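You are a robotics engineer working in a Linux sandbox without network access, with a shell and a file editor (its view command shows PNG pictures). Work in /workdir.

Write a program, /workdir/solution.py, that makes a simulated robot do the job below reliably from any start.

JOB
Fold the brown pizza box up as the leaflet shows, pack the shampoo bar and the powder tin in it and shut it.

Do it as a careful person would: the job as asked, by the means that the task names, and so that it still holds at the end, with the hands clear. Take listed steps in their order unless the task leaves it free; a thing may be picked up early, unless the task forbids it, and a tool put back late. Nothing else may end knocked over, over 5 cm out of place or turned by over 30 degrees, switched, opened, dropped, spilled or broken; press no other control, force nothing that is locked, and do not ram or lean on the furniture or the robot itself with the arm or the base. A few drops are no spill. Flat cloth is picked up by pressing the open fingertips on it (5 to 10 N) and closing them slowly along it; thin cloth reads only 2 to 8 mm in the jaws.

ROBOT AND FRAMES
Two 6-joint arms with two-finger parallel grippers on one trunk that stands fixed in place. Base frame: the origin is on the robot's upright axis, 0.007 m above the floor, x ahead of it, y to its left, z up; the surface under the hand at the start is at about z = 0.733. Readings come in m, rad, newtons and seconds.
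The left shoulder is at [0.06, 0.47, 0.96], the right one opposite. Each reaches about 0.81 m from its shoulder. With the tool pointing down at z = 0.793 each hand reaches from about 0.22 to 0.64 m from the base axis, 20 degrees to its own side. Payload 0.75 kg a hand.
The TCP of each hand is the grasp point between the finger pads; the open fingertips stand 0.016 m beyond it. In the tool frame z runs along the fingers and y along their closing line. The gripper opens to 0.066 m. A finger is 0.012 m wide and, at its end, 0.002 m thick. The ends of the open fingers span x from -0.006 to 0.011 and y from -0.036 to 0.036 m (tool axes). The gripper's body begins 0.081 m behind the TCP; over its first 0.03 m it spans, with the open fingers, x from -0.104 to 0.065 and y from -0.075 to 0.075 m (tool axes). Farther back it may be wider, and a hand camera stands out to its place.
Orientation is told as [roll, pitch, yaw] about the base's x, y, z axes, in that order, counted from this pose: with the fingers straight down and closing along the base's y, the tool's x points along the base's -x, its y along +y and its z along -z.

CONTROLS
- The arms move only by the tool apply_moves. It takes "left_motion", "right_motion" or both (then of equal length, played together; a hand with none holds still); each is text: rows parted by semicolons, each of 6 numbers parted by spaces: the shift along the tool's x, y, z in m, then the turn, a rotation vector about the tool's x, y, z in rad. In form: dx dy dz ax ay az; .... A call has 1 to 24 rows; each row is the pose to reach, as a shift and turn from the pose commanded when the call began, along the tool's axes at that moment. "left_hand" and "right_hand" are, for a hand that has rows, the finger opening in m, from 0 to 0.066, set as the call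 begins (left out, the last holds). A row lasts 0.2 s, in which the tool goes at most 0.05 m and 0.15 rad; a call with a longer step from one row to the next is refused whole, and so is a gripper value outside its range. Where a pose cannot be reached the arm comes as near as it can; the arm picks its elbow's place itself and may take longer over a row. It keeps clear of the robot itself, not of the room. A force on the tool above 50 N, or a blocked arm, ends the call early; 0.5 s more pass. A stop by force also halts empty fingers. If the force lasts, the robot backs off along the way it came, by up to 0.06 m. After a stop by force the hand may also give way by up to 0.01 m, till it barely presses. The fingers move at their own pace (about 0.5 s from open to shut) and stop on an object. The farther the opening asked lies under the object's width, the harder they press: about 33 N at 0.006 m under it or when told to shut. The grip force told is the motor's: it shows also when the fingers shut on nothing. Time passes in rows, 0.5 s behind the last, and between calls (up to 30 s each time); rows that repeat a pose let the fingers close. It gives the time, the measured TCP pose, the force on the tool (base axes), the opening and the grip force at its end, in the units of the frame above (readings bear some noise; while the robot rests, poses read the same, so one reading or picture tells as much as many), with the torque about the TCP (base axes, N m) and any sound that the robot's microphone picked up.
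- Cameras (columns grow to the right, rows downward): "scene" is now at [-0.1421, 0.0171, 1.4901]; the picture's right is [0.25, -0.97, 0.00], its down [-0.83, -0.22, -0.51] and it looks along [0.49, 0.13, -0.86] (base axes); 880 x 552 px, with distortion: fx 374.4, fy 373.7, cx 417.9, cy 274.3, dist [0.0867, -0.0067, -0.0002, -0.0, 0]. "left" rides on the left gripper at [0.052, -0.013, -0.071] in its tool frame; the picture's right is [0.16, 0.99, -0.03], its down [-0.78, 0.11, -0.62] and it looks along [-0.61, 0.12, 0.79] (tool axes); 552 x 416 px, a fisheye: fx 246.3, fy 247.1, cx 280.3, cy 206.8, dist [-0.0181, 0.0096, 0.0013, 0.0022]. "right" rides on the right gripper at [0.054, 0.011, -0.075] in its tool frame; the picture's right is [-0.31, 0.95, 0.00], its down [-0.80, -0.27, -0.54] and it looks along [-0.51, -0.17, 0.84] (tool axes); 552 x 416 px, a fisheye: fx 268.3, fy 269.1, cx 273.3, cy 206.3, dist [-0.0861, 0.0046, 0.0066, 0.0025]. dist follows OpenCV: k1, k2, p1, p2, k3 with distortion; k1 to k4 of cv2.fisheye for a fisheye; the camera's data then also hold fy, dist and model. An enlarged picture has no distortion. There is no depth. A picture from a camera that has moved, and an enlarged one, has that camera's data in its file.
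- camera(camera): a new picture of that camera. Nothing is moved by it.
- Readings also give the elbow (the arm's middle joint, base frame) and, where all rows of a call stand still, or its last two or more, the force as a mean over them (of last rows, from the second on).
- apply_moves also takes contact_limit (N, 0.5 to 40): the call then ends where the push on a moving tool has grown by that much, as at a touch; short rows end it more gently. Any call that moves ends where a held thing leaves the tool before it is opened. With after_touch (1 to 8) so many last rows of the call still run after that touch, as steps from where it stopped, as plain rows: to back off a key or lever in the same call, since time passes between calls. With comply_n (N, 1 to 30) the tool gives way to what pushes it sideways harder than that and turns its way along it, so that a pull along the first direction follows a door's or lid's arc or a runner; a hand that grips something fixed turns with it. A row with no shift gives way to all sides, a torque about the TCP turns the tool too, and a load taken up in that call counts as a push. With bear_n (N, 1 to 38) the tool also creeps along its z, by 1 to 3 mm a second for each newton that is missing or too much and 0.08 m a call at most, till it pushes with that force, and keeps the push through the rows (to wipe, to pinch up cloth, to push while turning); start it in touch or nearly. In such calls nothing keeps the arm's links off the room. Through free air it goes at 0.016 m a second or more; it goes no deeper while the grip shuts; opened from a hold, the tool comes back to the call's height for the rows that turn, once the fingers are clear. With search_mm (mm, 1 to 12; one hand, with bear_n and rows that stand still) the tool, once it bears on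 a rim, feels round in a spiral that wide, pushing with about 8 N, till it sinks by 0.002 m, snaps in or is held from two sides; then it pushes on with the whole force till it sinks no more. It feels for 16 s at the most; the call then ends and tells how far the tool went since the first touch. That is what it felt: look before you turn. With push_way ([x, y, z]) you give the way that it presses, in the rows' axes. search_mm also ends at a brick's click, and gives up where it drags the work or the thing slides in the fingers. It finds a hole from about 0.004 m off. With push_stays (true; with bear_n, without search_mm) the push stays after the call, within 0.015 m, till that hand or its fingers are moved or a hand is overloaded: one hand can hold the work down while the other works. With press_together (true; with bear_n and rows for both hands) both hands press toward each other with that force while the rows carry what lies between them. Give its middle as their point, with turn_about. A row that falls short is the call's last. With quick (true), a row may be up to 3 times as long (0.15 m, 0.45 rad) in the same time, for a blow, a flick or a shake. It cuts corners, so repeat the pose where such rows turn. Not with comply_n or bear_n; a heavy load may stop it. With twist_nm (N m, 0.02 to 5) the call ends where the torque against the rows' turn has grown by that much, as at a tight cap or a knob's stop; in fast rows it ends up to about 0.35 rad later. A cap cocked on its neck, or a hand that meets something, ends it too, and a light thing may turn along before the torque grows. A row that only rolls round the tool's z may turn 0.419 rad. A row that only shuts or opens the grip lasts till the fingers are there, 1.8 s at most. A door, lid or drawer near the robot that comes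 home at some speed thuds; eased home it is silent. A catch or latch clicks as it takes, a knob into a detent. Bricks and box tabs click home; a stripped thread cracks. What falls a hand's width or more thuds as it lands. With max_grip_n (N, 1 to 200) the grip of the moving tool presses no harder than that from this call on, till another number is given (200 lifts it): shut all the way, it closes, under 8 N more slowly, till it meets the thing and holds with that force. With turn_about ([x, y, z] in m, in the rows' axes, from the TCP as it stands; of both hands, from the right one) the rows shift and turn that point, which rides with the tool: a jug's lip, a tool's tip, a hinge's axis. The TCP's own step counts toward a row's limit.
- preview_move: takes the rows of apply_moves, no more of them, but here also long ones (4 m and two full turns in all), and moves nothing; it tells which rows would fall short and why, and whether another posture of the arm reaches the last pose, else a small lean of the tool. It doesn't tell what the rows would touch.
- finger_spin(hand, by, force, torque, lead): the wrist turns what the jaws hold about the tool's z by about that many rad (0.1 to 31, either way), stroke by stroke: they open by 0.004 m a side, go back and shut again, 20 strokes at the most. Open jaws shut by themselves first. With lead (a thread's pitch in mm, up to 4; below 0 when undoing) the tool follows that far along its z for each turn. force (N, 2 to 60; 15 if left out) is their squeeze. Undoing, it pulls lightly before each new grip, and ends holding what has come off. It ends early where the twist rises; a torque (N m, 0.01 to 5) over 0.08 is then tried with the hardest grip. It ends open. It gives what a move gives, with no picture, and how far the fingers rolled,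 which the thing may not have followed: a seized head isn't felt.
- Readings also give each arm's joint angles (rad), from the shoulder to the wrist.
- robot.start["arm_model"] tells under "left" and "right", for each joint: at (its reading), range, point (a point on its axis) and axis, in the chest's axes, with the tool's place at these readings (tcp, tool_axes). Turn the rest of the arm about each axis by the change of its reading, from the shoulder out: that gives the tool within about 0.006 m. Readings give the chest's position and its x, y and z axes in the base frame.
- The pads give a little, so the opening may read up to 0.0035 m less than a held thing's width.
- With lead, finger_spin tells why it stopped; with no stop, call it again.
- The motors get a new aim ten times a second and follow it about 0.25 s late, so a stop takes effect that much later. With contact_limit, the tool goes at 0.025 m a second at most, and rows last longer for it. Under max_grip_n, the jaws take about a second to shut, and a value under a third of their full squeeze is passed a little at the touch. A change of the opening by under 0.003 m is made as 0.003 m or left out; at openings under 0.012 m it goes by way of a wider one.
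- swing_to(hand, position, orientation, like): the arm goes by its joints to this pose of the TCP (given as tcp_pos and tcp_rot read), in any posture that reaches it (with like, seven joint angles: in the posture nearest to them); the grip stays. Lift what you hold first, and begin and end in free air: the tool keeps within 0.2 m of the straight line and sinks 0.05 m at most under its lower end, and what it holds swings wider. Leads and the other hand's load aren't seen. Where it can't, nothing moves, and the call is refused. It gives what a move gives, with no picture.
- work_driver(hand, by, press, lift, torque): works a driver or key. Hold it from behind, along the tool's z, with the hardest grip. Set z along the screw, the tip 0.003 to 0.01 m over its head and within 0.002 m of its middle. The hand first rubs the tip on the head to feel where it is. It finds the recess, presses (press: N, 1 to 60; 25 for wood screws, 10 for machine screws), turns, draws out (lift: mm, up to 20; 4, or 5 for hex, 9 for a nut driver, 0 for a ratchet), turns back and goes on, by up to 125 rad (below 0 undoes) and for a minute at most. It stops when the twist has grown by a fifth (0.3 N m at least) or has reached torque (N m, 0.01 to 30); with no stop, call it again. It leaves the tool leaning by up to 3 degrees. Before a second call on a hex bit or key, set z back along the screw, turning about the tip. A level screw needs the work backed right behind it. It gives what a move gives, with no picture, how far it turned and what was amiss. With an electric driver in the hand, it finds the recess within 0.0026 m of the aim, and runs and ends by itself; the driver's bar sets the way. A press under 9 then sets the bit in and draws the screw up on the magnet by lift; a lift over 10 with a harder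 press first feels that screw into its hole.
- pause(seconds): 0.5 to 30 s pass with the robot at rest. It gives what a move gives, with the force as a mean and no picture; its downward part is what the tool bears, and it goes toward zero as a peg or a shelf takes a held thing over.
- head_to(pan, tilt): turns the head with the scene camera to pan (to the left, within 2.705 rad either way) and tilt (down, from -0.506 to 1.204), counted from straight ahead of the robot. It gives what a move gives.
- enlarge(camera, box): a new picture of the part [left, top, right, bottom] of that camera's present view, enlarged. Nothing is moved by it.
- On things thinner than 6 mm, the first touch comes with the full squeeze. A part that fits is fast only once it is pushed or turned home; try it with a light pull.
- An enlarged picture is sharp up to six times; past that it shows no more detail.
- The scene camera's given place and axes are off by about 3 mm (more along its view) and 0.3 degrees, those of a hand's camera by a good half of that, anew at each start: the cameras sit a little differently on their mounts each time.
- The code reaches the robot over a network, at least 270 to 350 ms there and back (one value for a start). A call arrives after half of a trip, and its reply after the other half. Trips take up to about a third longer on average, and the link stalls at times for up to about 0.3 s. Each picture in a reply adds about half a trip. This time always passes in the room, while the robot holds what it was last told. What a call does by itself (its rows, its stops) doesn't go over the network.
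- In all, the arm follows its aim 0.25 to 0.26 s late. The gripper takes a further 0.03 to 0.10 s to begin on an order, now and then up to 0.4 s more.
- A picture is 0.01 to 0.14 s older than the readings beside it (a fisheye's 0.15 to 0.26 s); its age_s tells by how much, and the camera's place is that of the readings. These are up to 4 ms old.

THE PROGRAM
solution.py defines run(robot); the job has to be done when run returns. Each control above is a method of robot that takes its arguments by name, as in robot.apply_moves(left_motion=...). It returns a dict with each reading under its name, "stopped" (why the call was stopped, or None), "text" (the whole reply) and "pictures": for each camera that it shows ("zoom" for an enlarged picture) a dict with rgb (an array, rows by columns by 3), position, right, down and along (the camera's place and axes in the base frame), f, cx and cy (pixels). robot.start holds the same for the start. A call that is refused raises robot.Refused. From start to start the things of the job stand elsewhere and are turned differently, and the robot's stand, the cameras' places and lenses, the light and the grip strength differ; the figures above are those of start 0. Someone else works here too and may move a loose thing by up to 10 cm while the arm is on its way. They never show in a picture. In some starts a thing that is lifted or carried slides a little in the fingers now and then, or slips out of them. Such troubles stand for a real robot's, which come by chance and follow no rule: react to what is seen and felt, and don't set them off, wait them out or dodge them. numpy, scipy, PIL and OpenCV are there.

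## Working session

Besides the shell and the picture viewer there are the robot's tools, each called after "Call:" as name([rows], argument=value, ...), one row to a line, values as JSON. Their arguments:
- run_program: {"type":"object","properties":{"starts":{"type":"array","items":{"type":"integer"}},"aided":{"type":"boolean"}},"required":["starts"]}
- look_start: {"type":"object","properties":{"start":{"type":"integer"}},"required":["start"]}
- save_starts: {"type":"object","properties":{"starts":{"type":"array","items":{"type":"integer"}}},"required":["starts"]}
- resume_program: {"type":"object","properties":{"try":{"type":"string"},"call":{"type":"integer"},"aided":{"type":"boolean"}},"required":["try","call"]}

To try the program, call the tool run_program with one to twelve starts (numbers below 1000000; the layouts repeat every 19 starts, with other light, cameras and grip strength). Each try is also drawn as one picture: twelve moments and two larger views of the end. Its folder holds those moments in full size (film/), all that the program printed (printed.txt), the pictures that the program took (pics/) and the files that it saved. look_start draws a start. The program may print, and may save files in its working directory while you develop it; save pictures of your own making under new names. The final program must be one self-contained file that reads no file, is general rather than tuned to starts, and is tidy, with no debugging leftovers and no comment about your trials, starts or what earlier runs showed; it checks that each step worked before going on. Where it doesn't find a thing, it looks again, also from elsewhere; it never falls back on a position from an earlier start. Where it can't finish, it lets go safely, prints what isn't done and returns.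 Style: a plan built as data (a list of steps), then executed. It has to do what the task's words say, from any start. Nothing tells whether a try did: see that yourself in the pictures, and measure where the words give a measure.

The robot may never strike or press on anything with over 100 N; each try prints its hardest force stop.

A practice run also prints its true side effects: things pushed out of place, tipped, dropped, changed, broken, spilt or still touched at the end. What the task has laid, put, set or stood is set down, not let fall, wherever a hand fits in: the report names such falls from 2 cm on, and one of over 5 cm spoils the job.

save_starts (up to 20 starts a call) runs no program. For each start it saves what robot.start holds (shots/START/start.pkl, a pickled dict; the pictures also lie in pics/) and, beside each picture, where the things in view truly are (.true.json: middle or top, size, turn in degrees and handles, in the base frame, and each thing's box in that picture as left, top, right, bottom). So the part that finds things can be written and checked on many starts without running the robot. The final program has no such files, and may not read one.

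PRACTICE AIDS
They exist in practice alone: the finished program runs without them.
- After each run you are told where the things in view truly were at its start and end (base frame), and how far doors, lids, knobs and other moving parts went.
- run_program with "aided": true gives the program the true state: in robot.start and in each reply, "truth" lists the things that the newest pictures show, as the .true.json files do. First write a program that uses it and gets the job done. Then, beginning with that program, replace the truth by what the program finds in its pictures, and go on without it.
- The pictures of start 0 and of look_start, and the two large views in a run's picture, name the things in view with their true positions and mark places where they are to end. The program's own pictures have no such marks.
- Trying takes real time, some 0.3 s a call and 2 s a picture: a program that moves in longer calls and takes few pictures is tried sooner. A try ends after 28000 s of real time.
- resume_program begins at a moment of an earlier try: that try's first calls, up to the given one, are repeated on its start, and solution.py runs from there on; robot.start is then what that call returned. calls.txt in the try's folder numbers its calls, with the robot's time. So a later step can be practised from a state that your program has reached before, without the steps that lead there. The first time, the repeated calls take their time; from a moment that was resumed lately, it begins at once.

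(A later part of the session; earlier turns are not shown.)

Call:
run_program(starts=[115,126,127,128,129,130,132,133,135,136], aided=true)

```text
start 115: the program ran to its end; ended at 1475 s after 773 calls; force stops 0; side effects: none; picture: runs/101_start115/film.png
truly, at the start (base frame, m): brown pizza box middle [0.339, -0.315, 0.747], turned 152.0 degrees; shampoo bar middle [0.501, -0.033, 0.759], turned 137.0 degrees; brown pizza box inside top [0.338, -0.317, 0.749], turned 152.0 degrees; powder tin middle [0.408, -0.048, 0.759], turned 92.0 degrees; brown pizza box back wall middle [0.292, -0.404, 0.747], turned to -0.0 degrees (shut 90.0, open 0.0); brown pizza box right back ear middle [0.199, -0.355, 0.747], turned to 0.0 degrees (shut 90.0, open 0.0); brown pizza box left back ear middle [0.386, -0.453, 0.747], turned to 0.0 degrees (shut 90.0, open 0.0); brown pizza box right side middle [0.246, -0.266, 0.747], turned to -0.0 degrees (shut 90.0, open 0.0); brown pizza box left side middle [0.433, -0.364, 0.747], turned to -0.0 degrees (shut 90.0, open 0.0); brown pizza box lid middle [0.248, -0.489, 0.747], turned to 0.0 degrees (shut 90.0, open 0.0); brown pizza box front wall middle [0.386, -0.226, 0.747], turned to -0.0 degrees (shut 90.0, open 0.0); brown pizza box right lid wing middle [0.162, -0.447, 0.747], turned to 0.0 degrees (shut 90.0, open 0.0); brown pizza box left lid wing middle [0.331, -0.536, 0.747], turned to 0.0 degrees (shut 90.0, open 0.0); brown pizza box wall top middle [0.399, -0.202, 0.747], turned to -0.0 degrees (shut 90.0, open 0.0); brown pizza box right front ear middle [0.293, -0.175, 0.747], turned to -0.0 degrees (shut 90.0, open 0.0); brown pizza box left front ear middle [0.48, -0.273, 0.747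], turned to -0.0 degrees (shut 90.0, open 0.0)
truly, at the end (base frame, m): brown pizza box middle [0.351, -0.182, 0.747], turned 166.0 degrees; shampoo bar middle [0.504, -0.028, 0.759], turned 133.0 degrees; brown pizza box inside top [0.351, -0.183, 0.749], turned 166.0 degrees; powder tin middle [0.41, -0.038, 0.759], turned 88.0 degrees; brown pizza box lid flap middle [0.282, -0.46, 0.753], turned to -3.5 degrees (shut 90.0, open 0.0); brown pizza box left lid wing middle [0.378, -0.393, 0.77], turned to 90.3 degrees (shut 90.0, open 0.0); brown pizza box lid middle [0.304, -0.372, 0.751], turned to -0.3 degrees (shut 90.0, open 0.0); brown pizza box right lid wing middle [0.218, -0.353, 0.766], turned to 53.6 degrees (shut 90.0, open 0.0); brown pizza box left back ear middle [0.386, -0.271, 0.772], turned to 80.2 degrees (shut 90.0, open 0.0); brown pizza box back wall middle [0.327, -0.279, 0.748], turned to 2.0 degrees (shut 90.0, open 0.0); brown pizza box right back ear middle [0.279, -0.244, 0.772], turned to 80.4 degrees (shut 90.0, open 0.0); brown pizza box left side middle [0.43, -0.202, 0.772], turned to 89.4 degrees (shut 90.0, open 0.0); leaflet middle [0.645, -0.35, 0.879], turned -111.0 degrees; brown pizza box right side middle [0.272, -0.162, 0.772], turned to 89.4 degrees (shut 90.0, open 0.0)
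truly, parts that move: brown pizza box back wall turns from 90 (shut) to 0 (open) degrees: -0 at the start, -2.8 to 89.5 on the way, 2 at the end; brown pizza box right back ear turns from 90 (shut) to 0 (open) degrees: 0 at the start, -8.8 to 154.2 on the way, 80.4 at the end; brown pizza box left back ear turns from 90 (shut) to 0 (open) degrees: 0 at the start, -19.2 to 154.4 on the way, 80.2 at the end; brown pizza box right side turns from 90 (shut) to 0 (open) degrees: -0 at the start, -0 to 138.3 on the way, 89.4 at the end; brown pizza box left side turns from 90 (shut) to 0 (open) degrees: -0 at the start, -0 to 143.4 on the way, 89.4 at the end; brown pizza box lid turns from 90 (shut) to 0 (open) degrees: 0 at the start, -2.7 to 9.7 on the way, -0.3 at the end; brown pizza box front wall turns from 90 (shut) to 0 (open) degrees: -0 at the start, -1.5 to 90.7 on the way, 89.4 at the end; brown pizza box right lid wing turns from 90 (shut) to 0 (open) degrees: 0 at the start, 0 to 105.6 on the way, 53.6 at the end
Trying to crease the near side: X.
Trying to raise the front wall: X.
Trying to roll and lock the front wall: X.
Trying to crease the near wing: right hand out of reach, approached as far as the arm can: row 1 (row 1: the arm would meet the robot's body; short by 0.024 m and 0.017 rad).
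Trying to crease the near wing: right hand out of reach, approached as far as the arm can: row 3 (row 3: the arm would meet the robot's body; short by 0.015 m and 0.0 rad).
Trying to crease the near wing: right hand out of reach, approached as far as the arm can: row 3 (row 3: the arm would meet the robot's body; short by 0.016 m and 0.0 rad).
Trying to crease the near wing: right hand out of reach, approached as far as the arm can: row 1 (row 1: the arm would meet the robot's body; short by 0.023 m and 0.017 rad).
Trying to crease the near wing: right hand out of reach, approached as far as the arm can: row 3 (row 3: the arm would meet the robot's body; short by 0.017 m and 0.0 rad).
Trying to crease the near wing: right hand out of reach, approached as far as the arm can: row 3 (row 3: the arm would meet the robot's body; short by 0.016 m and 0.0 rad).
Not done: crease the near wing; raise the back wall anew; fold the flap; see that the front wall holds; pack the bar; pack the tin; crease the lid; shut the lid.

start 126: the program ran to its end; ended at 1485 s after 746 calls; force stops 1, the hardest at 50 N; side effects: none; picture: runs/101_start126/film.png
truly, at the start (base frame, m): brown pizza box middle [0.406, -0.24, 0.737], turned 165.0 degrees; shampoo bar middle [0.451, 0.083, 0.749], turned -129.0 degrees; brown pizza box inside top [0.406, -0.242, 0.739], turned 165.0 degrees; powder tin middle [0.372, 0.098, 0.751], turned 11.0 degrees; goods tray middle [0.41, 0.085, 0.742], turned 104.0 degrees; brown pizza box back wall middle [0.38, -0.337, 0.737], turned to -0.0 degrees (shut 90.0, open 0.0); brown pizza box lid middle [0.354, -0.429, 0.737], turned to 0.0 degrees (shut 90.0, open 0.0); brown pizza box left back ear middle [0.482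, -0.365, 0.737], turned to 0.0 degrees (shut 90.0, open 0.0); brown pizza box left lid wing middle [0.445, -0.458, 0.737], turned to 0.0 degrees (shut 90.0, open 0.0); brown pizza box right front ear middle [0.332, -0.113, 0.737], turned to -0.0 degrees (shut 90.0, open 0.0); brown pizza box right lid wing middle [0.262, -0.407, 0.737], turned to 0.0 degrees (shut 90.0, open 0.0); brown pizza box right back ear middle [0.278, -0.309, 0.737], turned to 0.0 degrees (shut 90.0, open 0.0); brown pizza box inner wall middle [0.448, -0.091, 0.737], turned to 0.0 degrees (shut 90.0, open 0.0); brown pizza box lid flap middle [0.33, -0.517, 0.737], turned to 0.0 degrees (shut 90.0, open 0.0); brown pizza box left side middle [0.508, -0.268, 0.737], turned to -0.0 degrees (shut 90.0, open 0.0); brown pizza box wall top middle [0.441, -0.117, 0.737], turned to -0.0 degrees (shut 90.0, open 0.0)
truly, at the end (base frame, m): brown pizza box middle [0.363, -0.105, 0.737], turned -177.0 degrees; shampoo bar middle [0.338, -0.104, 0.749], turned -90.0 degrees; brown pizza box inside top [0.363, -0.106, 0.739], turned -177.0 degrees; powder tin middle [0.398, -0.136, 0.75], turned -78.0 degrees; checked towel middle [0.577, 0.333, 0.769], its own corners [[0.487, 0.31, 0.741], [0.562, 0.235, 0.749], [0.685, 0.429, 0.819], [0.535, 0.28, 0.788]], 19% lying open; brown pizza box right back ear middle [0.312, -0.181, 0.762], turned to 89.4 degrees (shut 90.0, open 0.0); laundry tub middle [0.559, 0.308, 0.782], turned -88.0 degrees; brown pizza box back wall middle [0.366, -0.182, 0.762], turned to 87.5 degrees (shut 90.0, open 0.0)
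truly, parts that move: brown pizza box back wall turns from 90 (shut) to 0 (open) degrees: -0 at the start, -2.7 to 90.5 on the way, 87.5 at the end; brown pizza box lid turns from 90 (shut) to 0 (open) degrees: 0 at the start, -0.2 to 94.3 on the way, 94.3 at the end; brown pizza box left back ear turns from 90 (shut) to 0 (open) degrees: 0 at the start, -15.8 to 154.3 on the way, 89.4 at the end; brown pizza box left lid wing turns from 90 (shut) to 0 (open) degrees: 0 at the start, -0.2 to 164.2 on the way, 90.9 at the end; brown pizza box right front ear turns from 90 (shut) to 0 (open) degrees: -0 at the start, -8.8 to 150.3 on the way, 89.6 at the end; brown pizza box right lid wing turns from 90 (shut) to 0 (open) degrees: 0 at the start, -0.7 to 168 on the way, 91.8 at the end; brown pizza box right back ear turns from 90 (shut) to 0 (open) degrees: 0 at the start, -8.8 to 153.9 on the way, 89.4 at the end; brown pizza box inner wall turns from 90 (shut) to 0 (open) degrees: 0 at the start, 0 to 108.5 on the way, 86.4 at the end
Trying to raise the near side: stopped in row 2 (right hand): the force on the tool passed its limit at 50 N (the readings are from after the stop); the commanded pose is now the measured one.
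Trying to raise the back wall: X.
Trying to crease the near wing: X.
Trying to crease the lid: X.
Trying to shut the lid: X.
The box is folded, packed and shut.

start 127: the program ran to its end; ended at 1424 s after 738 calls; force stops 1, the hardest at 58 N; side effects: none; picture: runs/101_start127/film.png
truly, at the start (base frame, m): brown pizza box middle [0.384, -0.126, 0.735], turned 172.0 degrees; shampoo bar middle [0.375, 0.154, 0.748], turned -99.0 degrees; brown pizza box inside top [0.384, -0.127, 0.736], turned 172.0 degrees; powder tin middle [0.428, 0.234, 0.746], turned -122.0 degrees; goods tray middle [0.401, 0.205, 0.739], turned -6.0 degrees; brown pizza box right side middle [0.279, -0.111, 0.735], turned to -0.0 degrees (shut 90.0, open 0.0); brown pizza box right back ear middle [0.266, -0.211, 0.735], turned to 0.0 degrees (shut 90.0, open 0.0); brown pizza box back wall middle [0.37, -0.226, 0.735], turned to -0.0 degrees (shut 90.0, open 0.0); brown pizza box right front ear middle [0.293, -0.01, 0.735], turned to -0.0 degrees (shut 90.0, open 0.0); brown pizza box front wall middle [0.398, -0.026, 0.735], turned to -0.0 degrees (shut 90.0, open 0.0); brown pizza box wall top middle [0.401, 0.001, 0.735], turned to -0.0 degrees (shut 90.0, open 0.0); brown pizza box left side middle [0.489, -0.14, 0.735], turned to -0.0 degrees (shut 90.0, open 0.0); brown pizza box inner wall middle [0.405, 0.028, 0.735], turned to 0.0 degrees (shut 90.0, open 0.0); brown pizza box left back ear middle [0.475, -0.239, 0.735], turned to 0.0 degrees (shut 90.0, open 0.0); brown pizza box right lid wing middle [0.263, -0.31, 0.735], turned to 0.0 degrees (shut 90.0, open 0.0); brown pizza box lid middle [0.357, -0.32, 0.735], turned to 0.0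 degrees (shut 90.0, open 0.0)
truly, at the end (base frame, m): brown pizza box middle [0.358, -0.041, 0.735], turned -179.0 degrees; brown pizza box inside top [0.358, -0.042, 0.736], turned -179.0 degrees; powder tin middle [0.395, -0.054, 0.746], turned -150.0 degrees; goods tray middle [0.401, 0.205, 0.739], turned -6.0 degrees
truly, parts that move: brown pizza box right side turns from 90 (shut) to 0 (open) degrees: -0 at the start, -0 to 139.6 on the way, 89.7 at the end; brown pizza box right back ear turns from 90 (shut) to 0 (open) degrees: 0 at the start, -11.9 to 153.3 on the way, 89.4 at the end; brown pizza box back wall turns from 90 (shut) to 0 (open) degrees: -0 at the start, -2.5 to 90.5 on the way, 87.3 at the end; brown pizza box right front ear turns from 90 (shut) to 0 (open) degrees: -0 at the start, -12 to 148.8 on the way, 89.6 at the end; brown pizza box front wall turns from 90 (shut) to 0 (open) degrees: -0 at the start, -1.6 to 90.9 on the way, 89.4 at the end; brown pizza box wall top turns from 90 (shut) to 0 (open) degrees: -0 at the start, -0 to 98.6 on the way, 94.3 at the end; brown pizza box left side turns from 90 (shut) to 0 (open) degrees: -0 at the start, -0 to 142.7 on the way, 89.7 at the end; brown pizza box inner wall turns from 90 (shut) to 0 (open) degrees: 0 at the start, 0 to 110.7 on the way, 84.8 at the end
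Trying to raise the front wall: X.
Trying to roll and lock the front wall: X.
Trying to raise the back wall: X.
Trying to crease the near wing: stopped in row 2 (right hand): the force on the tool passed its limit at 58 N (the readings are from after the stop); the commanded pose is now the measured one.
Trying to shut the lid: X.
The box is folded, packed and shut.

start 128: the program ran to its end; ended at 1646 s after 806 calls; force stops 0; side effects: none; picture: runs/101_start128/film.png
truly, at the start (base frame, m): brown pizza box middle [0.416, -0.165, 0.749], turned 177.0 degrees; shampoo bar middle [0.34, 0.171, 0.762], turned -86.0 degrees; brown pizza box inside top [0.416, -0.167, 0.751], turned 177.0 degrees; powder tin middle [0.467, 0.171, 0.762], turned -63.0 degrees; brown pizza box right side middle [0.311, -0.159, 0.749], turned to -0.0 degrees (shut 90.0, open 0.0); brown pizza box back wall middle [0.41, -0.265, 0.749], turned to -0.0 degrees (shut 90.0, open 0.0); brown pizza box right back ear middle [0.305, -0.259, 0.749], turned to 0.0 degrees (shut 90.0, open 0.0); brown pizza box front wall middle [0.422, -0.064, 0.749], turned to -0.0 degrees (shut 90.0, open 0.0); brown pizza box right front ear middle [0.316, -0.057, 0.749], turned to -0.0 degrees (shut 90.0, open 0.0); brown pizza box lid middle [0.405, -0.361, 0.749], turned to 0.0 degrees (shut 90.0, open 0.0); brown pizza box right lid wing middle [0.31, -0.358, 0.749], turned to 0.0 degrees (shut 90.0, open 0.0); brown pizza box left side middle [0.522, -0.171, 0.749], turned to -0.0 degrees (shut 90.0, open 0.0); brown pizza box left back ear middle [0.516, -0.271, 0.749], turned to 0.0 degrees (shut 90.0, open 0.0); brown pizza box wall top middle [0.423, -0.037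, 0.749], turned to -0.0 degrees (shut 90.0, open 0.0); brown pizza box inner wall middle [0.425, -0.01, 0.749], turned to 0.0 degrees (shut 90.0, open 0.0); brown pizza box left lid wing middle [0.5, -0.369, 0.749], turned to 0.0 degrees (shut 90.0, open 0.0)
truly, at the end (base frame, m): brown pizza box middle [0.353, -0.005, 0.749], turned -175.0 degrees; brown pizza box inside top [0.353, -0.007, 0.751], turned -175.0 degrees; powder tin middle [0.387, -0.034, 0.761], turned -73.0 degrees; laundry tub middle [0.556, 0.41, 0.792], turned -86.0 degrees; checked towel middle [0.58, 0.435, 0.78], its own corners [[0.49, 0.414, 0.753], [0.564, 0.35, 0.753], [0.68, 0.524, 0.852], [0.532, 0.37, 0.788]], 20% lying open; goods tray middle [0.406, 0.175, 0.754], turned -96.0 degrees
truly, parts that move: brown pizza box right side turns from 90 (shut) to 0 (open) degrees: -0 at the start, -0 to 141.3 on the way, 89.8 at the end; brown pizza box back wall turns from 90 (shut) to 0 (open) degrees: -0 at the start, -2.3 to 90.5 on the way, 87.5 at the end; brown pizza box right back ear turns from 90 (shut) to 0 (open) degrees: 0 at the start, -16.3 to 154.2 on the way, 89.4 at the end; brown pizza box front wall turns from 90 (shut) to 0 (open) degrees: -0 at the start, -1.9 to 90.7 on the way, 89.4 at the end; brown pizza box right front ear turns from 90 (shut) to 0 (open) degrees: -0 at the start, -16.4 to 149.9 on the way, 89.6 at the end; brown pizza box lid turns from 90 (shut) to 0 (open) degrees: 0 at the start, -0.2 to 94.5 on the way, 94.5 at the end; brown pizza box right lid wing turns from 90 (shut) to 0 (open) degrees: 0 at the start, 0 to 170.2 on the way, 96.6 at the end; brown pizza box left side turns from 90 (shut) to 0 (open) degrees: -0 at the start,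 -0 to 142.7 on the way, 89.8 at the end
Trying to raise the near side: X.
Trying to crease the near side: the check did not pass.
Trying to fold the near wing: X.
Trying to crease the near wing: the check did not pass.
Trying to raise the back wall anew: X.
Trying to crease the lid: X.
The box is folded, packed and shut.

start 129: the program ran to its end; ended at 1553 s after 745 calls; force stops 0; side effects: none; picture: runs/101_start129/film.png
truly, at the start (base frame, m): brown pizza box middle [0.413, -0.088, 0.733], turned -178.0 degrees; shampoo bar middle [0.458, 0.24, 0.745], turned 7.0 degrees; brown pizza box inside top [0.413, -0.09, 0.734], turned -178.0 degrees; powder tin middle [0.378, 0.234, 0.746], turned 151.0 degrees; brown pizza box inner wall middle [0.408, 0.067, 0.733], turned to 0.0 degrees (shut 90.0, open 0.0); goods tray middle [0.425, 0.244, 0.737], turned 74.0 degrees; brown pizza box wall top middle [0.409, 0.04, 0.733], turned to -0.0 degrees (shut 90.0, open 0.0); brown pizza box right front ear middle [0.304, 0.011, 0.733], turned to -0.0 degrees (shut 90.0, open 0.0); brown pizza box front wall middle [0.41, 0.013, 0.733], turned to -0.0 degrees (shut 90.0, open 0.0); brown pizza box right side middle [0.308, -0.091, 0.733], turned to -0.0 degrees (shut 90.0, open 0.0); brown pizza box right back ear middle [0.311, -0.192, 0.733], turned to 0.0 degrees (shut 90.0, open 0.0); brown pizza box back wall middle [0.417, -0.189, 0.733], turned to -0.0 degrees (shut 90.0, open 0.0); brown pizza box left front ear middle [0.515, 0.018, 0.733], turned to -0.0 degrees (shut 90.0, open 0.0); brown pizza box right lid wing middle [0.325, -0.29, 0.733], turned to 0.0 degrees (shut 90.0, open 0.0); brown pizza box lid middle [0.42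, -0.284, 0.733], turned to 0.0 degrees (shut 90.0, open 0.0); brown pizza box left side middle [0.519, -0.084, 0.733], turned to -0.0 degrees (shut 90.0, open 0.0)
truly, at the end (base frame, m): brown pizza box middle [0.374, -0.042, 0.733], turned -177.0 degrees; brown pizza box inside top [0.374, -0.044, 0.735], turned -177.0 degrees; powder tin middle [0.409, -0.073, 0.745], turned -144.0 degrees; laundry tub middle [0.598, 0.442, 0.774], turned -90.0 degrees; checked towel middle [0.62, 0.464, 0.764], its own corners [[0.514, 0.451, 0.736], [0.585, 0.367, 0.742], [0.751, 0.558, 0.817], [0.548, 0.432, 0.803]], 18% lying open; goods tray middle [0.425, 0.244, 0.737], turned 74.0 degrees
truly, parts that move: brown pizza box inner wall turns from 90 (shut) to 0 (open) degrees: 0 at the start, 0 to 108.7 on the way, 84.2 at the end; brown pizza box wall top turns from 90 (shut) to 0 (open) degrees: -0 at the start, -0 to 98.3 on the way, 94.9 at the end; brown pizza box right front ear turns from 90 (shut) to 0 (open) degrees: -0 at the start, -14.9 to 150.8 on the way, 89.6 at the end; brown pizza box front wall turns from 90 (shut) to 0 (open) degrees: -0 at the start, -3 to 90.8 on the way, 89.4 at the end; brown pizza box right side turns from 90 (shut) to 0 (open) degrees: -0 at the start, -0 to 139.8 on the way, 89.8 at the end; brown pizza box right back ear turns from 90 (shut) to 0 (open) degrees: 0 at the start, -14.8 to 153.9 on the way, 89.4 at the end; brown pizza box back wall turns from 90 (shut) to 0 (open) degrees: -0 at the start, -2.5 to 90.5 on the way, 87.5 at the end; brown pizza box left front ear turns from 90 (shut) to 0 (open) degrees: -0 at the start, -16 to 152.5 on the way, 89.6 at the end
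Trying to crease the far side: X.
Trying to fold the far front ear in: X.
Trying to raise the back wall: X.
Trying to pack the bar: X.
The box is folded, packed and shut.

start 130: the program ran to its end; ended at 1588 s after 765 calls; force stops 0; side effects: none; picture: runs/101_start130/film.png
truly, at the start (base frame, m): brown pizza box middle [0.402, -0.064, 0.751], turned -156.0 degrees; shampoo bar middle [0.327, 0.215, 0.762], turned -5.0 degrees; brown pizza box inside top [0.402, -0.065, 0.752], turned -156.0 degrees; powder tin middle [0.401, 0.265, 0.763], turned 77.0 degrees; brown pizza box right side middle [0.305, -0.107, 0.751], turned to -0.0 degrees (shut 90.0, open 0.0); brown pizza box right front ear middle [0.263, -0.014, 0.751], turned to -0.0 degrees (shut 90.0, open 0.0); brown pizza box front wall middle [0.36, 0.028, 0.751], turned to -0.0 degrees (shut 90.0, open 0.0); brown pizza box right back ear middle [0.347, -0.198, 0.751], turned to 0.0 degrees (shut 90.0, open 0.0); brown pizza box wall top middle [0.349, 0.053, 0.751], turned to -0.0 degrees (shut 90.0, open 0.0); brown pizza box back wall middle [0.443, -0.156, 0.751], turned to -0.0 degrees (shut 90.0, open 0.0); goods tray middle [0.349, 0.238, 0.755], turned -66.0 degrees; brown pizza box inner wall middle [0.338, 0.078, 0.751], turned to 0.0 degrees (shut 90.0, open 0.0); brown pizza box left side middle [0.498, -0.02, 0.751], turned to -0.0 degrees (shut 90.0, open 0.0); brown pizza box left front ear middle [0.456, 0.073, 0.751], turned to -0.0 degrees (shut 90.0, open 0.0); brown pizza box left back ear middle [0.539, -0.112, 0.751], turned to 0.0 degrees (shut 90.0, open 0.0); brown pizza box right lid wing middle [0.397, -0.285, 0.751], turned to 0.0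 degrees (shut 90.0, open 0.0)
truly, at the end (base frame, m): brown pizza box middle [0.362, -0.034, 0.751], turned -177.0 degrees; brown pizza box inside top [0.362, -0.036, 0.752], turned -177.0 degrees; powder tin middle [0.399, -0.066, 0.763], turned 21.0 degrees; laundry tub middle [0.493, 0.529, 0.791], turned -76.0 degrees; checked towel middle [0.507, 0.557, 0.783], its own corners [[0.422, 0.519, 0.754], [0.506, 0.455, 0.762], [0.611, 0.678, 0.835], [0.441, 0.508, 0.816]], 18% lying open; goods tray middle [0.349, 0.239, 0.755], turned -66.0 degrees
truly, parts that move: brown pizza box right side turns from 90 (shut) to 0 (open) degrees: -0 at the start, -0 to 141.5 on the way, 89.6 at the end; brown pizza box right front ear turns from 90 (shut) to 0 (open) degrees: -0 at the start, -15.7 to 152.4 on the way, 89.6 at the end; brown pizza box front wall turns from 90 (shut) to 0 (open) degrees: -0 at the start, -3 to 90.8 on the way, 89.4 at the end; brown pizza box right back ear turns from 90 (shut) to 0 (open) degrees: 0 at the start, -15.7 to 154.1 on the way, 89.3 at the end; brown pizza box wall top turns from 90 (shut) to 0 (open) degrees: -0 at the start, -0.1 to 98.2 on the way, 92.5 at the end; brown pizza box back wall turns from 90 (shut) to 0 (open) degrees: -0 at the start, -2 to 90.5 on the way, 87.6 at the end; brown pizza box inner wall turns from 90 (shut) to 0 (open) degrees: 0 at the start, 0 to 107.4 on the way, 86.7 at the end; brown pizza box left side turns from 90 (shut) to 0 (open) degrees: -0 at the start, -0 to 142.4 on the way, 89.6 at the end
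Trying to raise the near side: X.
Trying to fold the far front ear in: X.
Trying to raise the front wall: X.
Trying to roll and lock the front wall: X.
Trying to shut the lid: X.
The box is folded, packed and shut.

start 132: the program ran to its end; ended at 1721 s after 838 calls; force stops 0; side effects: none; picture: runs/101_start132/film.png
truly, at the start (base frame, m): brown pizza box middle [0.345, -0.057, 0.734], turned -154.0 degrees; shampoo bar middle [0.299, 0.353, 0.747], turned -17.0 degrees; brown pizza box inside top [0.346, -0.059, 0.736], turned -154.0 degrees; powder tin middle [0.415, 0.307, 0.747], turned 126.0 degrees; brown pizza box right side middle [0.25, -0.103, 0.734], turned to -0.0 degrees (shut 90.0, open 0.0); brown pizza box front wall middle [0.301, 0.034, 0.734], turned to -0.0 degrees (shut 90.0, open 0.0); brown pizza box right front ear middle [0.206, -0.011, 0.734], turned to -0.0 degrees (shut 90.0, open 0.0); brown pizza box wall top middle [0.289, 0.058, 0.734], turned to -0.0 degrees (shut 90.0, open 0.0); goods tray middle [0.35, 0.326, 0.739], turned -100.0 degrees; brown pizza box inner wall middle [0.278, 0.083, 0.734], turned to 0.0 degrees (shut 90.0, open 0.0); brown pizza box back wall middle [0.389, -0.148, 0.734], turned to -0.0 degrees (shut 90.0, open 0.0); brown pizza box right back ear middle [0.294, -0.193, 0.734], turned to 0.0 degrees (shut 90.0, open 0.0); brown pizza box left side middle [0.44, -0.011, 0.734], turned to -0.0 degrees (shut 90.0, open 0.0); brown pizza box left front ear middle [0.395, 0.081, 0.734], turned to -0.0 degrees (shut 90.0, open 0.0); brown pizza box left back ear middle [0.484, -0.101, 0.734], turned to 0.0 degrees (shut 90.0, open 0.0); brown pizza box lid middle [0.431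, -0.234, 0.734], turned to 0.0 degrees (shut 90.0, open 0.0)
truly, at the end (base frame, m): brown pizza box middle [0.356, -0.008, 0.734], turned -177.0 degrees; brown pizza box inside top [0.356, -0.01, 0.736], turned -177.0 degrees; powder tin middle [0.389, 0.012, 0.746], turned 125.0 degrees; laundry tub middle [0.483, 0.549, 0.774], turned -77.0 degrees; checked towel middle [0.5, 0.581, 0.764], its own corners [[0.415, 0.548, 0.737], [0.496, 0.474, 0.749], [0.605, 0.696, 0.824], [0.437, 0.527, 0.798]], 17% lying open; goods tray middle [0.35, 0.326, 0.739], turned -100.0 degrees
truly, parts that move: brown pizza box right side turns from 90 (shut) to 0 (open) degrees: -0 at the start, -0 to 141.9 on the way, 89.8 at the end; brown pizza box front wall turns from 90 (shut) to 0 (open) degrees: -0 at the start, -2.7 to 90.7 on the way, 89.4 at the end; brown pizza box right front ear turns from 90 (shut) to 0 (open) degrees: -0 at the start, -15.1 to 148.7 on the way, 89.6 at the end; brown pizza box wall top turns from 90 (shut) to 0 (open) degrees: -0 at the start, -0.1 to 98 on the way, 94.9 at the end; brown pizza box inner wall turns from 90 (shut) to 0 (open) degrees: 0 at the start, 0 to 109.4 on the way, 84.2 at the end; brown pizza box back wall turns from 90 (shut) to 0 (open) degrees: -0 at the start, -2.6 to 90.6 on the way, 87.5 at the end; brown pizza box right back ear turns from 90 (shut) to 0 (open) degrees: 0 at the start, -15.1 to 153.8 on the way, 89.4 at the end; brown pizza box left side turns from 90 (shut) to 0 (open) degrees: -0 at the start, -0 to 148.8 on the way, 89.8 at the end
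Trying to raise the near side: X.
Trying to roll and lock the front wall: X.
Trying to raise the back wall: X.
Trying to fold the far wing: X.
Trying to pack the bar: the check did not pass.
Trying to shut the lid: X.
The box is folded, packed and shut.

start 133: the program ran to its end; ended at 1054 s after 555 calls; force stops 0; side effects: none; picture: runs/101_start133/film.png
truly, at the start (base frame, m): brown pizza box middle [0.433, -0.114, 0.735], turned 138.0 degrees; shampoo bar middle [0.553, 0.135, 0.748], turned -179.0 degrees; brown pizza box inside top [0.432, -0.115, 0.736], turned 138.0 degrees; powder tin middle [0.465, 0.15, 0.747], turned 108.0 degrees; brown pizza box back wall middle [0.366, -0.189, 0.735], turned to -0.0 degrees (shut 90.0, open 0.0); brown pizza box lid middle [0.303, -0.261, 0.735], turned to 0.0 degrees (shut 90.0, open 0.0); brown pizza box left back ear middle [0.445, -0.258, 0.735], turned to 0.0 degrees (shut 90.0, open 0.0); brown pizza box right back ear middle [0.287, -0.119, 0.735], turned to 0.0 degrees (shut 90.0, open 0.0); brown pizza box left lid wing middle [0.372, -0.326, 0.735], turned to 0.0 degrees (shut 90.0, open 0.0); brown pizza box right lid wing middle [0.229, -0.2, 0.735], turned to 0.0 degrees (shut 90.0, open 0.0); brown pizza box left side middle [0.512, -0.184, 0.735], turned to -0.0 degrees (shut 90.0, open 0.0); brown pizza box right side middle [0.354, -0.043, 0.735], turned to -0.0 degrees (shut 90.0, open 0.0); brown pizza box lid flap middle [0.242, -0.329, 0.735], turned to 0.0 degrees (shut 90.0, open 0.0); brown pizza box front wall middle [0.5, -0.038, 0.735], turned to -0.0 degrees (shut 90.0, open 0.0); brown pizza box left front ear middle [0.58, -0.107, 0.735], turned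 to -0.0 degrees (shut 90.0, open 0.0); brown pizza box wall top middle [0.518, -0.018, 0.735], turned to -0.0 degrees (shut 90.0, open 0.0)
truly, at the end (base frame, m): brown pizza box middle [0.363, -0.186, 0.735], turned 179.0 degrees; shampoo bar middle [0.553, 0.135, 0.748], turned -179.0 degrees; brown pizza box inside top [0.363, -0.188, 0.736], turned 179.0 degrees; powder tin middle [0.465, 0.15, 0.747], turned 108.0 degrees; brown pizza box lid flap middle [0.359, -0.473, 0.735], turned to 0.0 degrees (shut 90.0, open 0.0); brown pizza box right lid wing middle [0.265, -0.384, 0.735], turned to 0.1 degrees (shut 90.0, open 0.0); brown pizza box lid middle [0.36, -0.382, 0.735], turned to 0.0 degrees (shut 90.0, open 0.0); brown pizza box left lid wing middle [0.456, -0.386, 0.735], turned to 0.2 degrees (shut 90.0, open 0.0); brown pizza box right back ear middle [0.302, -0.263, 0.764], turned to 79.5 degrees (shut 90.0, open 0.0); brown pizza box back wall middle [0.362, -0.287, 0.735], turned to -0.0 degrees (shut 90.0, open 0.0); brown pizza box left back ear middle [0.425, -0.265, 0.765], turned to 80.2 degrees (shut 90.0, open 0.0); brown pizza box right side middle [0.277, -0.185, 0.758], turned to 78.2 degrees (shut 90.0, open 0.0); brown pizza box left side middle [0.451, -0.187, 0.758], turned to 73.6 degrees (shut 90.0, open 0.0)
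truly, parts that move: brown pizza box back wall turns from 90 (shut) to 0 (open) degrees: -0 at the start, -2.8 to 0.9 on the way, -0 at the end; brown pizza box lid turns from 90 (shut) to 0 (open) degrees: 0 at the start, -0.6 to 1.3 on the way, 0 at the end; brown pizza box left back ear turns from 90 (shut) to 0 (open) degrees: 0 at the start, -17.1 to 155.1 on the way, 80.2 at the end; brown pizza box right back ear turns from 90 (shut) to 0 (open) degrees: 0 at the start, -10.8 to 153.9 on the way, 79.5 at the end; brown pizza box left lid wing turns from 90 (shut) to 0 (open) degrees: 0 at the start, 0 to 0.2 on the way, 0.2 at the end; brown pizza box right lid wing turns from 90 (shut) to 0 (open) degrees: 0 at the start, 0 to 0.2 on the way, 0.1 at the end; brown pizza box left side turns from 90 (shut) to 0 (open) degrees: -0 at the start, -0 to 142.1 on the way, 73.6 at the end; brown pizza box right side turns from 90 (shut) to 0 (open) degrees: -0 at the start, -0 to 139.2 on the way, 78.2 at the end
Trying to raise the front wall: X.
Trying to roll and lock the front wall: X.
Trying to roll and lock the front wall: the left hand did not get where it was sent.
Trying to roll and lock the front wall: the box is not to be made out.
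Trying to roll and lock the front wall: the box is not to be made out.
Not done: roll and lock the front wall; raise the back wall; fold the near wing; fold the far wing; crease the far wing; crease the near wing; raise the back wall anew; fold the flap; see that the front wall holds; pack the bar; pack the tin; crease the lid; shut the lid.

start 135: the program ran to its end; ended at 1052 s after 540 calls; force stops 0; side effects: none; picture: runs/101_start135/film.png
truly, at the start (base frame, m): brown pizza box middle [0.41, -0.067, 0.741], turned 177.0 degrees; shampoo bar middle [0.423, 0.24, 0.754], turned 81.0 degrees; brown pizza box inside top [0.41, -0.069, 0.742], turned 177.0 degrees; powder tin middle [0.528, 0.192, 0.752], turned -56.0 degrees; goods tray middle [0.478, 0.224, 0.745], turned -106.0 degrees; brown pizza box right back ear middle [0.299, -0.161, 0.741], turned to 0.0 degrees (shut 90.0, open 0.0); brown pizza box right side middle [0.304, -0.061, 0.741], turned to -0.0 degrees (shut 90.0, open 0.0); brown pizza box back wall middle [0.404, -0.167, 0.741], turned to -0.0 degrees (shut 90.0, open 0.0); brown pizza box right lid wing middle [0.304, -0.26, 0.741], turned to 0.0 degrees (shut 90.0, open 0.0); brown pizza box lid middle [0.399, -0.263, 0.741], turned to 0.0 degrees (shut 90.0, open 0.0); laundry tub middle [0.564, 0.444, 0.783], turned -90.0 degrees; brown pizza box right front ear middle [0.31, 0.041, 0.741], turned to -0.0 degrees (shut 90.0, open 0.0); brown pizza box front wall middle [0.416, 0.034, 0.741], turned to -0.0 degrees (shut 90.0, open 0.0); brown pizza box inner wall middle [0.419, 0.088, 0.741], turned to 0.0 degrees (shut 90.0, open 0.0); brown pizza box left back ear middle [0.51, -0.173, 0.741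], turned to 0.0 degrees (shut 90.0, open 0.0); brown pizza box left side middle [0.515, -0.073, 0.741], turned to -0.0 degrees (shut 90.0, open 0.0)
truly, at the end (base frame, m): brown pizza box middle [0.372, -0.214, 0.741], turned -172.0 degrees; shampoo bar middle [0.423, 0.24, 0.754], turned 81.0 degrees; brown pizza box inside top [0.372, -0.216, 0.742], turned -172.0 degrees; powder tin middle [0.528, 0.192, 0.752], turned -56.0 degrees; brown pizza box right lid wing middle [0.303, -0.424, 0.741], turned to 0.2 degrees (shut 90.0, open 0.0); brown pizza box lid flap middle [0.41, -0.499, 0.741], turned to 0.0 degrees (shut 90.0, open 0.0); brown pizza box lid middle [0.398, -0.409, 0.741], turned to -0.0 degrees (shut 90.0, open 0.0); brown pizza box right back ear middle [0.322, -0.3, 0.77], turned to 79.6 degrees (shut 90.0, open 0.0); brown pizza box back wall middle [0.385, -0.314, 0.741], turned to -0.0 degrees (shut 90.0, open 0.0); brown pizza box left lid wing middle [0.492, -0.399, 0.741], turned to 0.3 degrees (shut 90.0, open 0.0); brown pizza box left back ear middle [0.441, -0.284, 0.769], turned to 79.9 degrees (shut 90.0, open 0.0); laundry tub middle [0.564, 0.444, 0.783], turned -90.0 degrees; brown pizza box right side middle [0.286, -0.226, 0.764], turned to 77.2 degrees (shut 90.0, open 0.0); checked towel middle [0.588, 0.465, 0.766], its own corners [[0.5, 0.453, 0.744], [0.562, 0.376, 0.755], [0.712, 0.522, 0.809], [0.506, 0.431, 0.802]], 18% lying open; brown pizza box left side middle [0.456, -0.203, 0.764], turned to 80.6 degrees (shut 90.0, open 0.0); teal t-shirt middle [0.558, -0.74, 0.775], its own corners (two of the hem, then the upper outer ends) [[0.572, -0.822, 0.745], [0.554, -0.753, 0.745], [0.662, -0.693, 0.744], [0.484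, -0.797, 0.744]], the middle of its top edge [0.583, -0.662, 0.749], 19% lying open
truly, parts that move: brown pizza box right back ear turns from 90 (shut) to 0 (open) degrees: 0 at the start, -10.9 to 153.9 on the way, 79.6 at the end; brown pizza box right side turns from 90 (shut) to 0 (open) degrees: -0 at the start, -0 to 140.2 on the way, 77.2 at the end; brown pizza box back wall turns from 90 (shut) to 0 (open) degrees: -0 at the start, -2.9 to 0.8 on the way, -0 at the end; brown pizza box right lid wing turns from 90 (shut) to 0 (open) degrees: 0 at the start, 0 to 0.3 on the way, 0.2 at the end; brown pizza box lid turns from 90 (shut) to 0 (open) degrees: 0 at the start, -0.1 to 1 on the way, -0 at the end; brown pizza box right front ear turns from 90 (shut) to 0 (open) degrees: -0 at the start, -10.9 to 155.5 on the way, 85.5 at the end; brown pizza box front wall turns from 90 (shut) to 0 (open) degrees: -0 at the start, -2 to 92.5 on the way, 53.4 at the end; brown pizza box inner wall turns from 90 (shut) to 0 (open) degrees: 0 at the start, 0 to 86.3 on the way, 48.6 at the end
Trying to crease the far side: X.
Trying to fold the far back ear in: X.
Trying to roll and lock the front wall: X.
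Trying to roll and lock the front wall: the left hand did not get where it was sent.
Trying to roll and lock the front wall: the right hand did not get where it was sent.
Trying to roll and lock the front wall: the right hand did not get where it was sent.
Not done: roll and lock the front wall; raise the back wall; fold the near wing; fold the far wing; crease the far wing; crease the near wing; raise the back wall anew; fold the flap; see that the front wall holds; pack the bar; pack the tin; crease the lid; shut the lid.

start 136: the program ran to its end; ended at 1535 s after 763 calls; force stops 1, the hardest at 50 N; side effects: none; picture: runs/101_start136/film.png
truly, at the start (base frame, m): brown pizza box middle [0.338, -0.251, 0.735], turned 169.0 degrees; shampoo bar middle [0.469, 0.029, 0.747], turned -21.0 degrees; brown pizza box inside top [0.338, -0.253, 0.736], turned 169.0 degrees; powder tin middle [0.381, -0.008, 0.746], turned -105.0 degrees; goods tray middle [0.431, 0.026, 0.739], turned 106.0 degrees; brown pizza box inner wall middle [0.368, -0.099, 0.735], turned to 0.0 degrees (shut 90.0, open 0.0); leaflet middle [0.622, -0.367, 0.866], turned -82.0 degrees; brown pizza box left lid wing middle [0.394, -0.465, 0.735], turned to 0.0 degrees (shut 90.0, open 0.0); brown pizza box left back ear middle [0.423, -0.37, 0.735], turned to 0.0 degrees (shut 90.0, open 0.0); brown pizza box wall top middle [0.363, -0.126, 0.735], turned to -0.0 degrees (shut 90.0, open 0.0); brown pizza box lid middle [0.301, -0.444, 0.735], turned to 0.0 degrees (shut 90.0, open 0.0); brown pizza box back wall middle [0.319, -0.35, 0.735], turned to -0.0 degrees (shut 90.0, open 0.0); brown pizza box front wall middle [0.358, -0.152, 0.735], turned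 to -0.0 degrees (shut 90.0, open 0.0); brown pizza box right front ear middle [0.255, -0.131, 0.735], turned to -0.0 degrees (shut 90.0, open 0.0); brown pizza box left side middle [0.442, -0.272, 0.735], turned to -0.0 degrees (shut 90.0, open 0.0); brown pizza box lid flap middle [0.283, -0.533, 0.735], turned to 0.0 degrees (shut 90.0, open 0.0)
truly, at the end (base frame, m): brown pizza box middle [0.351, -0.151, 0.735], turned 180.0 degrees; shampoo bar middle [0.331, -0.143, 0.746], turned -88.0 degrees; brown pizza box inside top [0.351, -0.153, 0.736], turned 180.0 degrees; powder tin middle [0.384, -0.168, 0.746], turned -45.0 degrees; brown pizza box right back ear middle [0.296, -0.224, 0.759], turned to 89.4 degrees (shut 90.0, open 0.0); brown pizza box back wall middle [0.35, -0.229, 0.759], turned to 87.5 degrees (shut 90.0, open 0.0); brown pizza box left back ear middle [0.405, -0.225, 0.759], turned to 89.4 degrees (shut 90.0, open 0.0); leaflet middle [0.63, -0.366, 0.866], turned -82.0 degrees; brown pizza box lid middle [0.351, -0.158, 0.779], turned to 95.1 degrees (shut 90.0, open 0.0); brown pizza box right lid wing middle [0.275, -0.156, 0.761], turned to 93.2 degrees (shut 90.0, open 0.0); brown pizza box right side middle [0.269, -0.151, 0.759], turned to 89.7 degrees (shut 90.0, open 0.0); checked towel middle [0.585, 0.288, 0.763], its own corners [[0.5, 0.272, 0.738], [0.553, 0.192, 0.755], [0.714, 0.371, 0.819], [0.537, 0.242, 0.776]], 17% lying open; laundry tub middle [0.561, 0.265, 0.774], turned -91.0 degrees
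truly, parts that move: brown pizza box inner wall turns from 90 (shut) to 0 (open) degrees: 0 at the start, -0.1 to 108 on the way, 85.4 at the end; brown pizza box left lid wing turns from 90 (shut) to 0 (open) degrees: 0 at the start, -0.6 to 166.8 on the way, 93.1 at the end; brown pizza box left back ear turns from 90 (shut) to 0 (open) degrees: 0 at the start, -10.3 to 154.7 on the way, 89.4 at the end; brown pizza box wall top turns from 90 (shut) to 0 (open) degrees: -0 at the start, -0.1 to 98 on the way, 93.7 at the end; brown pizza box lid turns from 90 (shut) to 0 (open) degrees: 0 at the start, -0.1 to 95.1 on the way, 95.1 at the end; brown pizza box back wall turns from 90 (shut) to 0 (open) degrees: -0 at the start, -2.4 to 90.5 on the way, 87.5 at the end; brown pizza box front wall turns from 90 (shut) to 0 (open) degrees: -0 at the start, -2.7 to 90.8 on the way, 89.4 at the end; brown pizza box right front ear turns from 90 (shut) to 0 (open) degrees: -0 at the start, -16.2 to 146.5 on the way, 89.6 at the end
Trying to crease the near side: stopped in row 2 (right hand): the force on the tool passed its limit at 50 N (the readings are from after the stop); the commanded pose is now the measured one.
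Trying to fold the near front ear in: X.
Trying to raise the back wall: X.
Trying to crease the near wing: X.
Trying to crease the lid: X.
Trying to shut the lid: X.
The box is folded, packed and shut.
```

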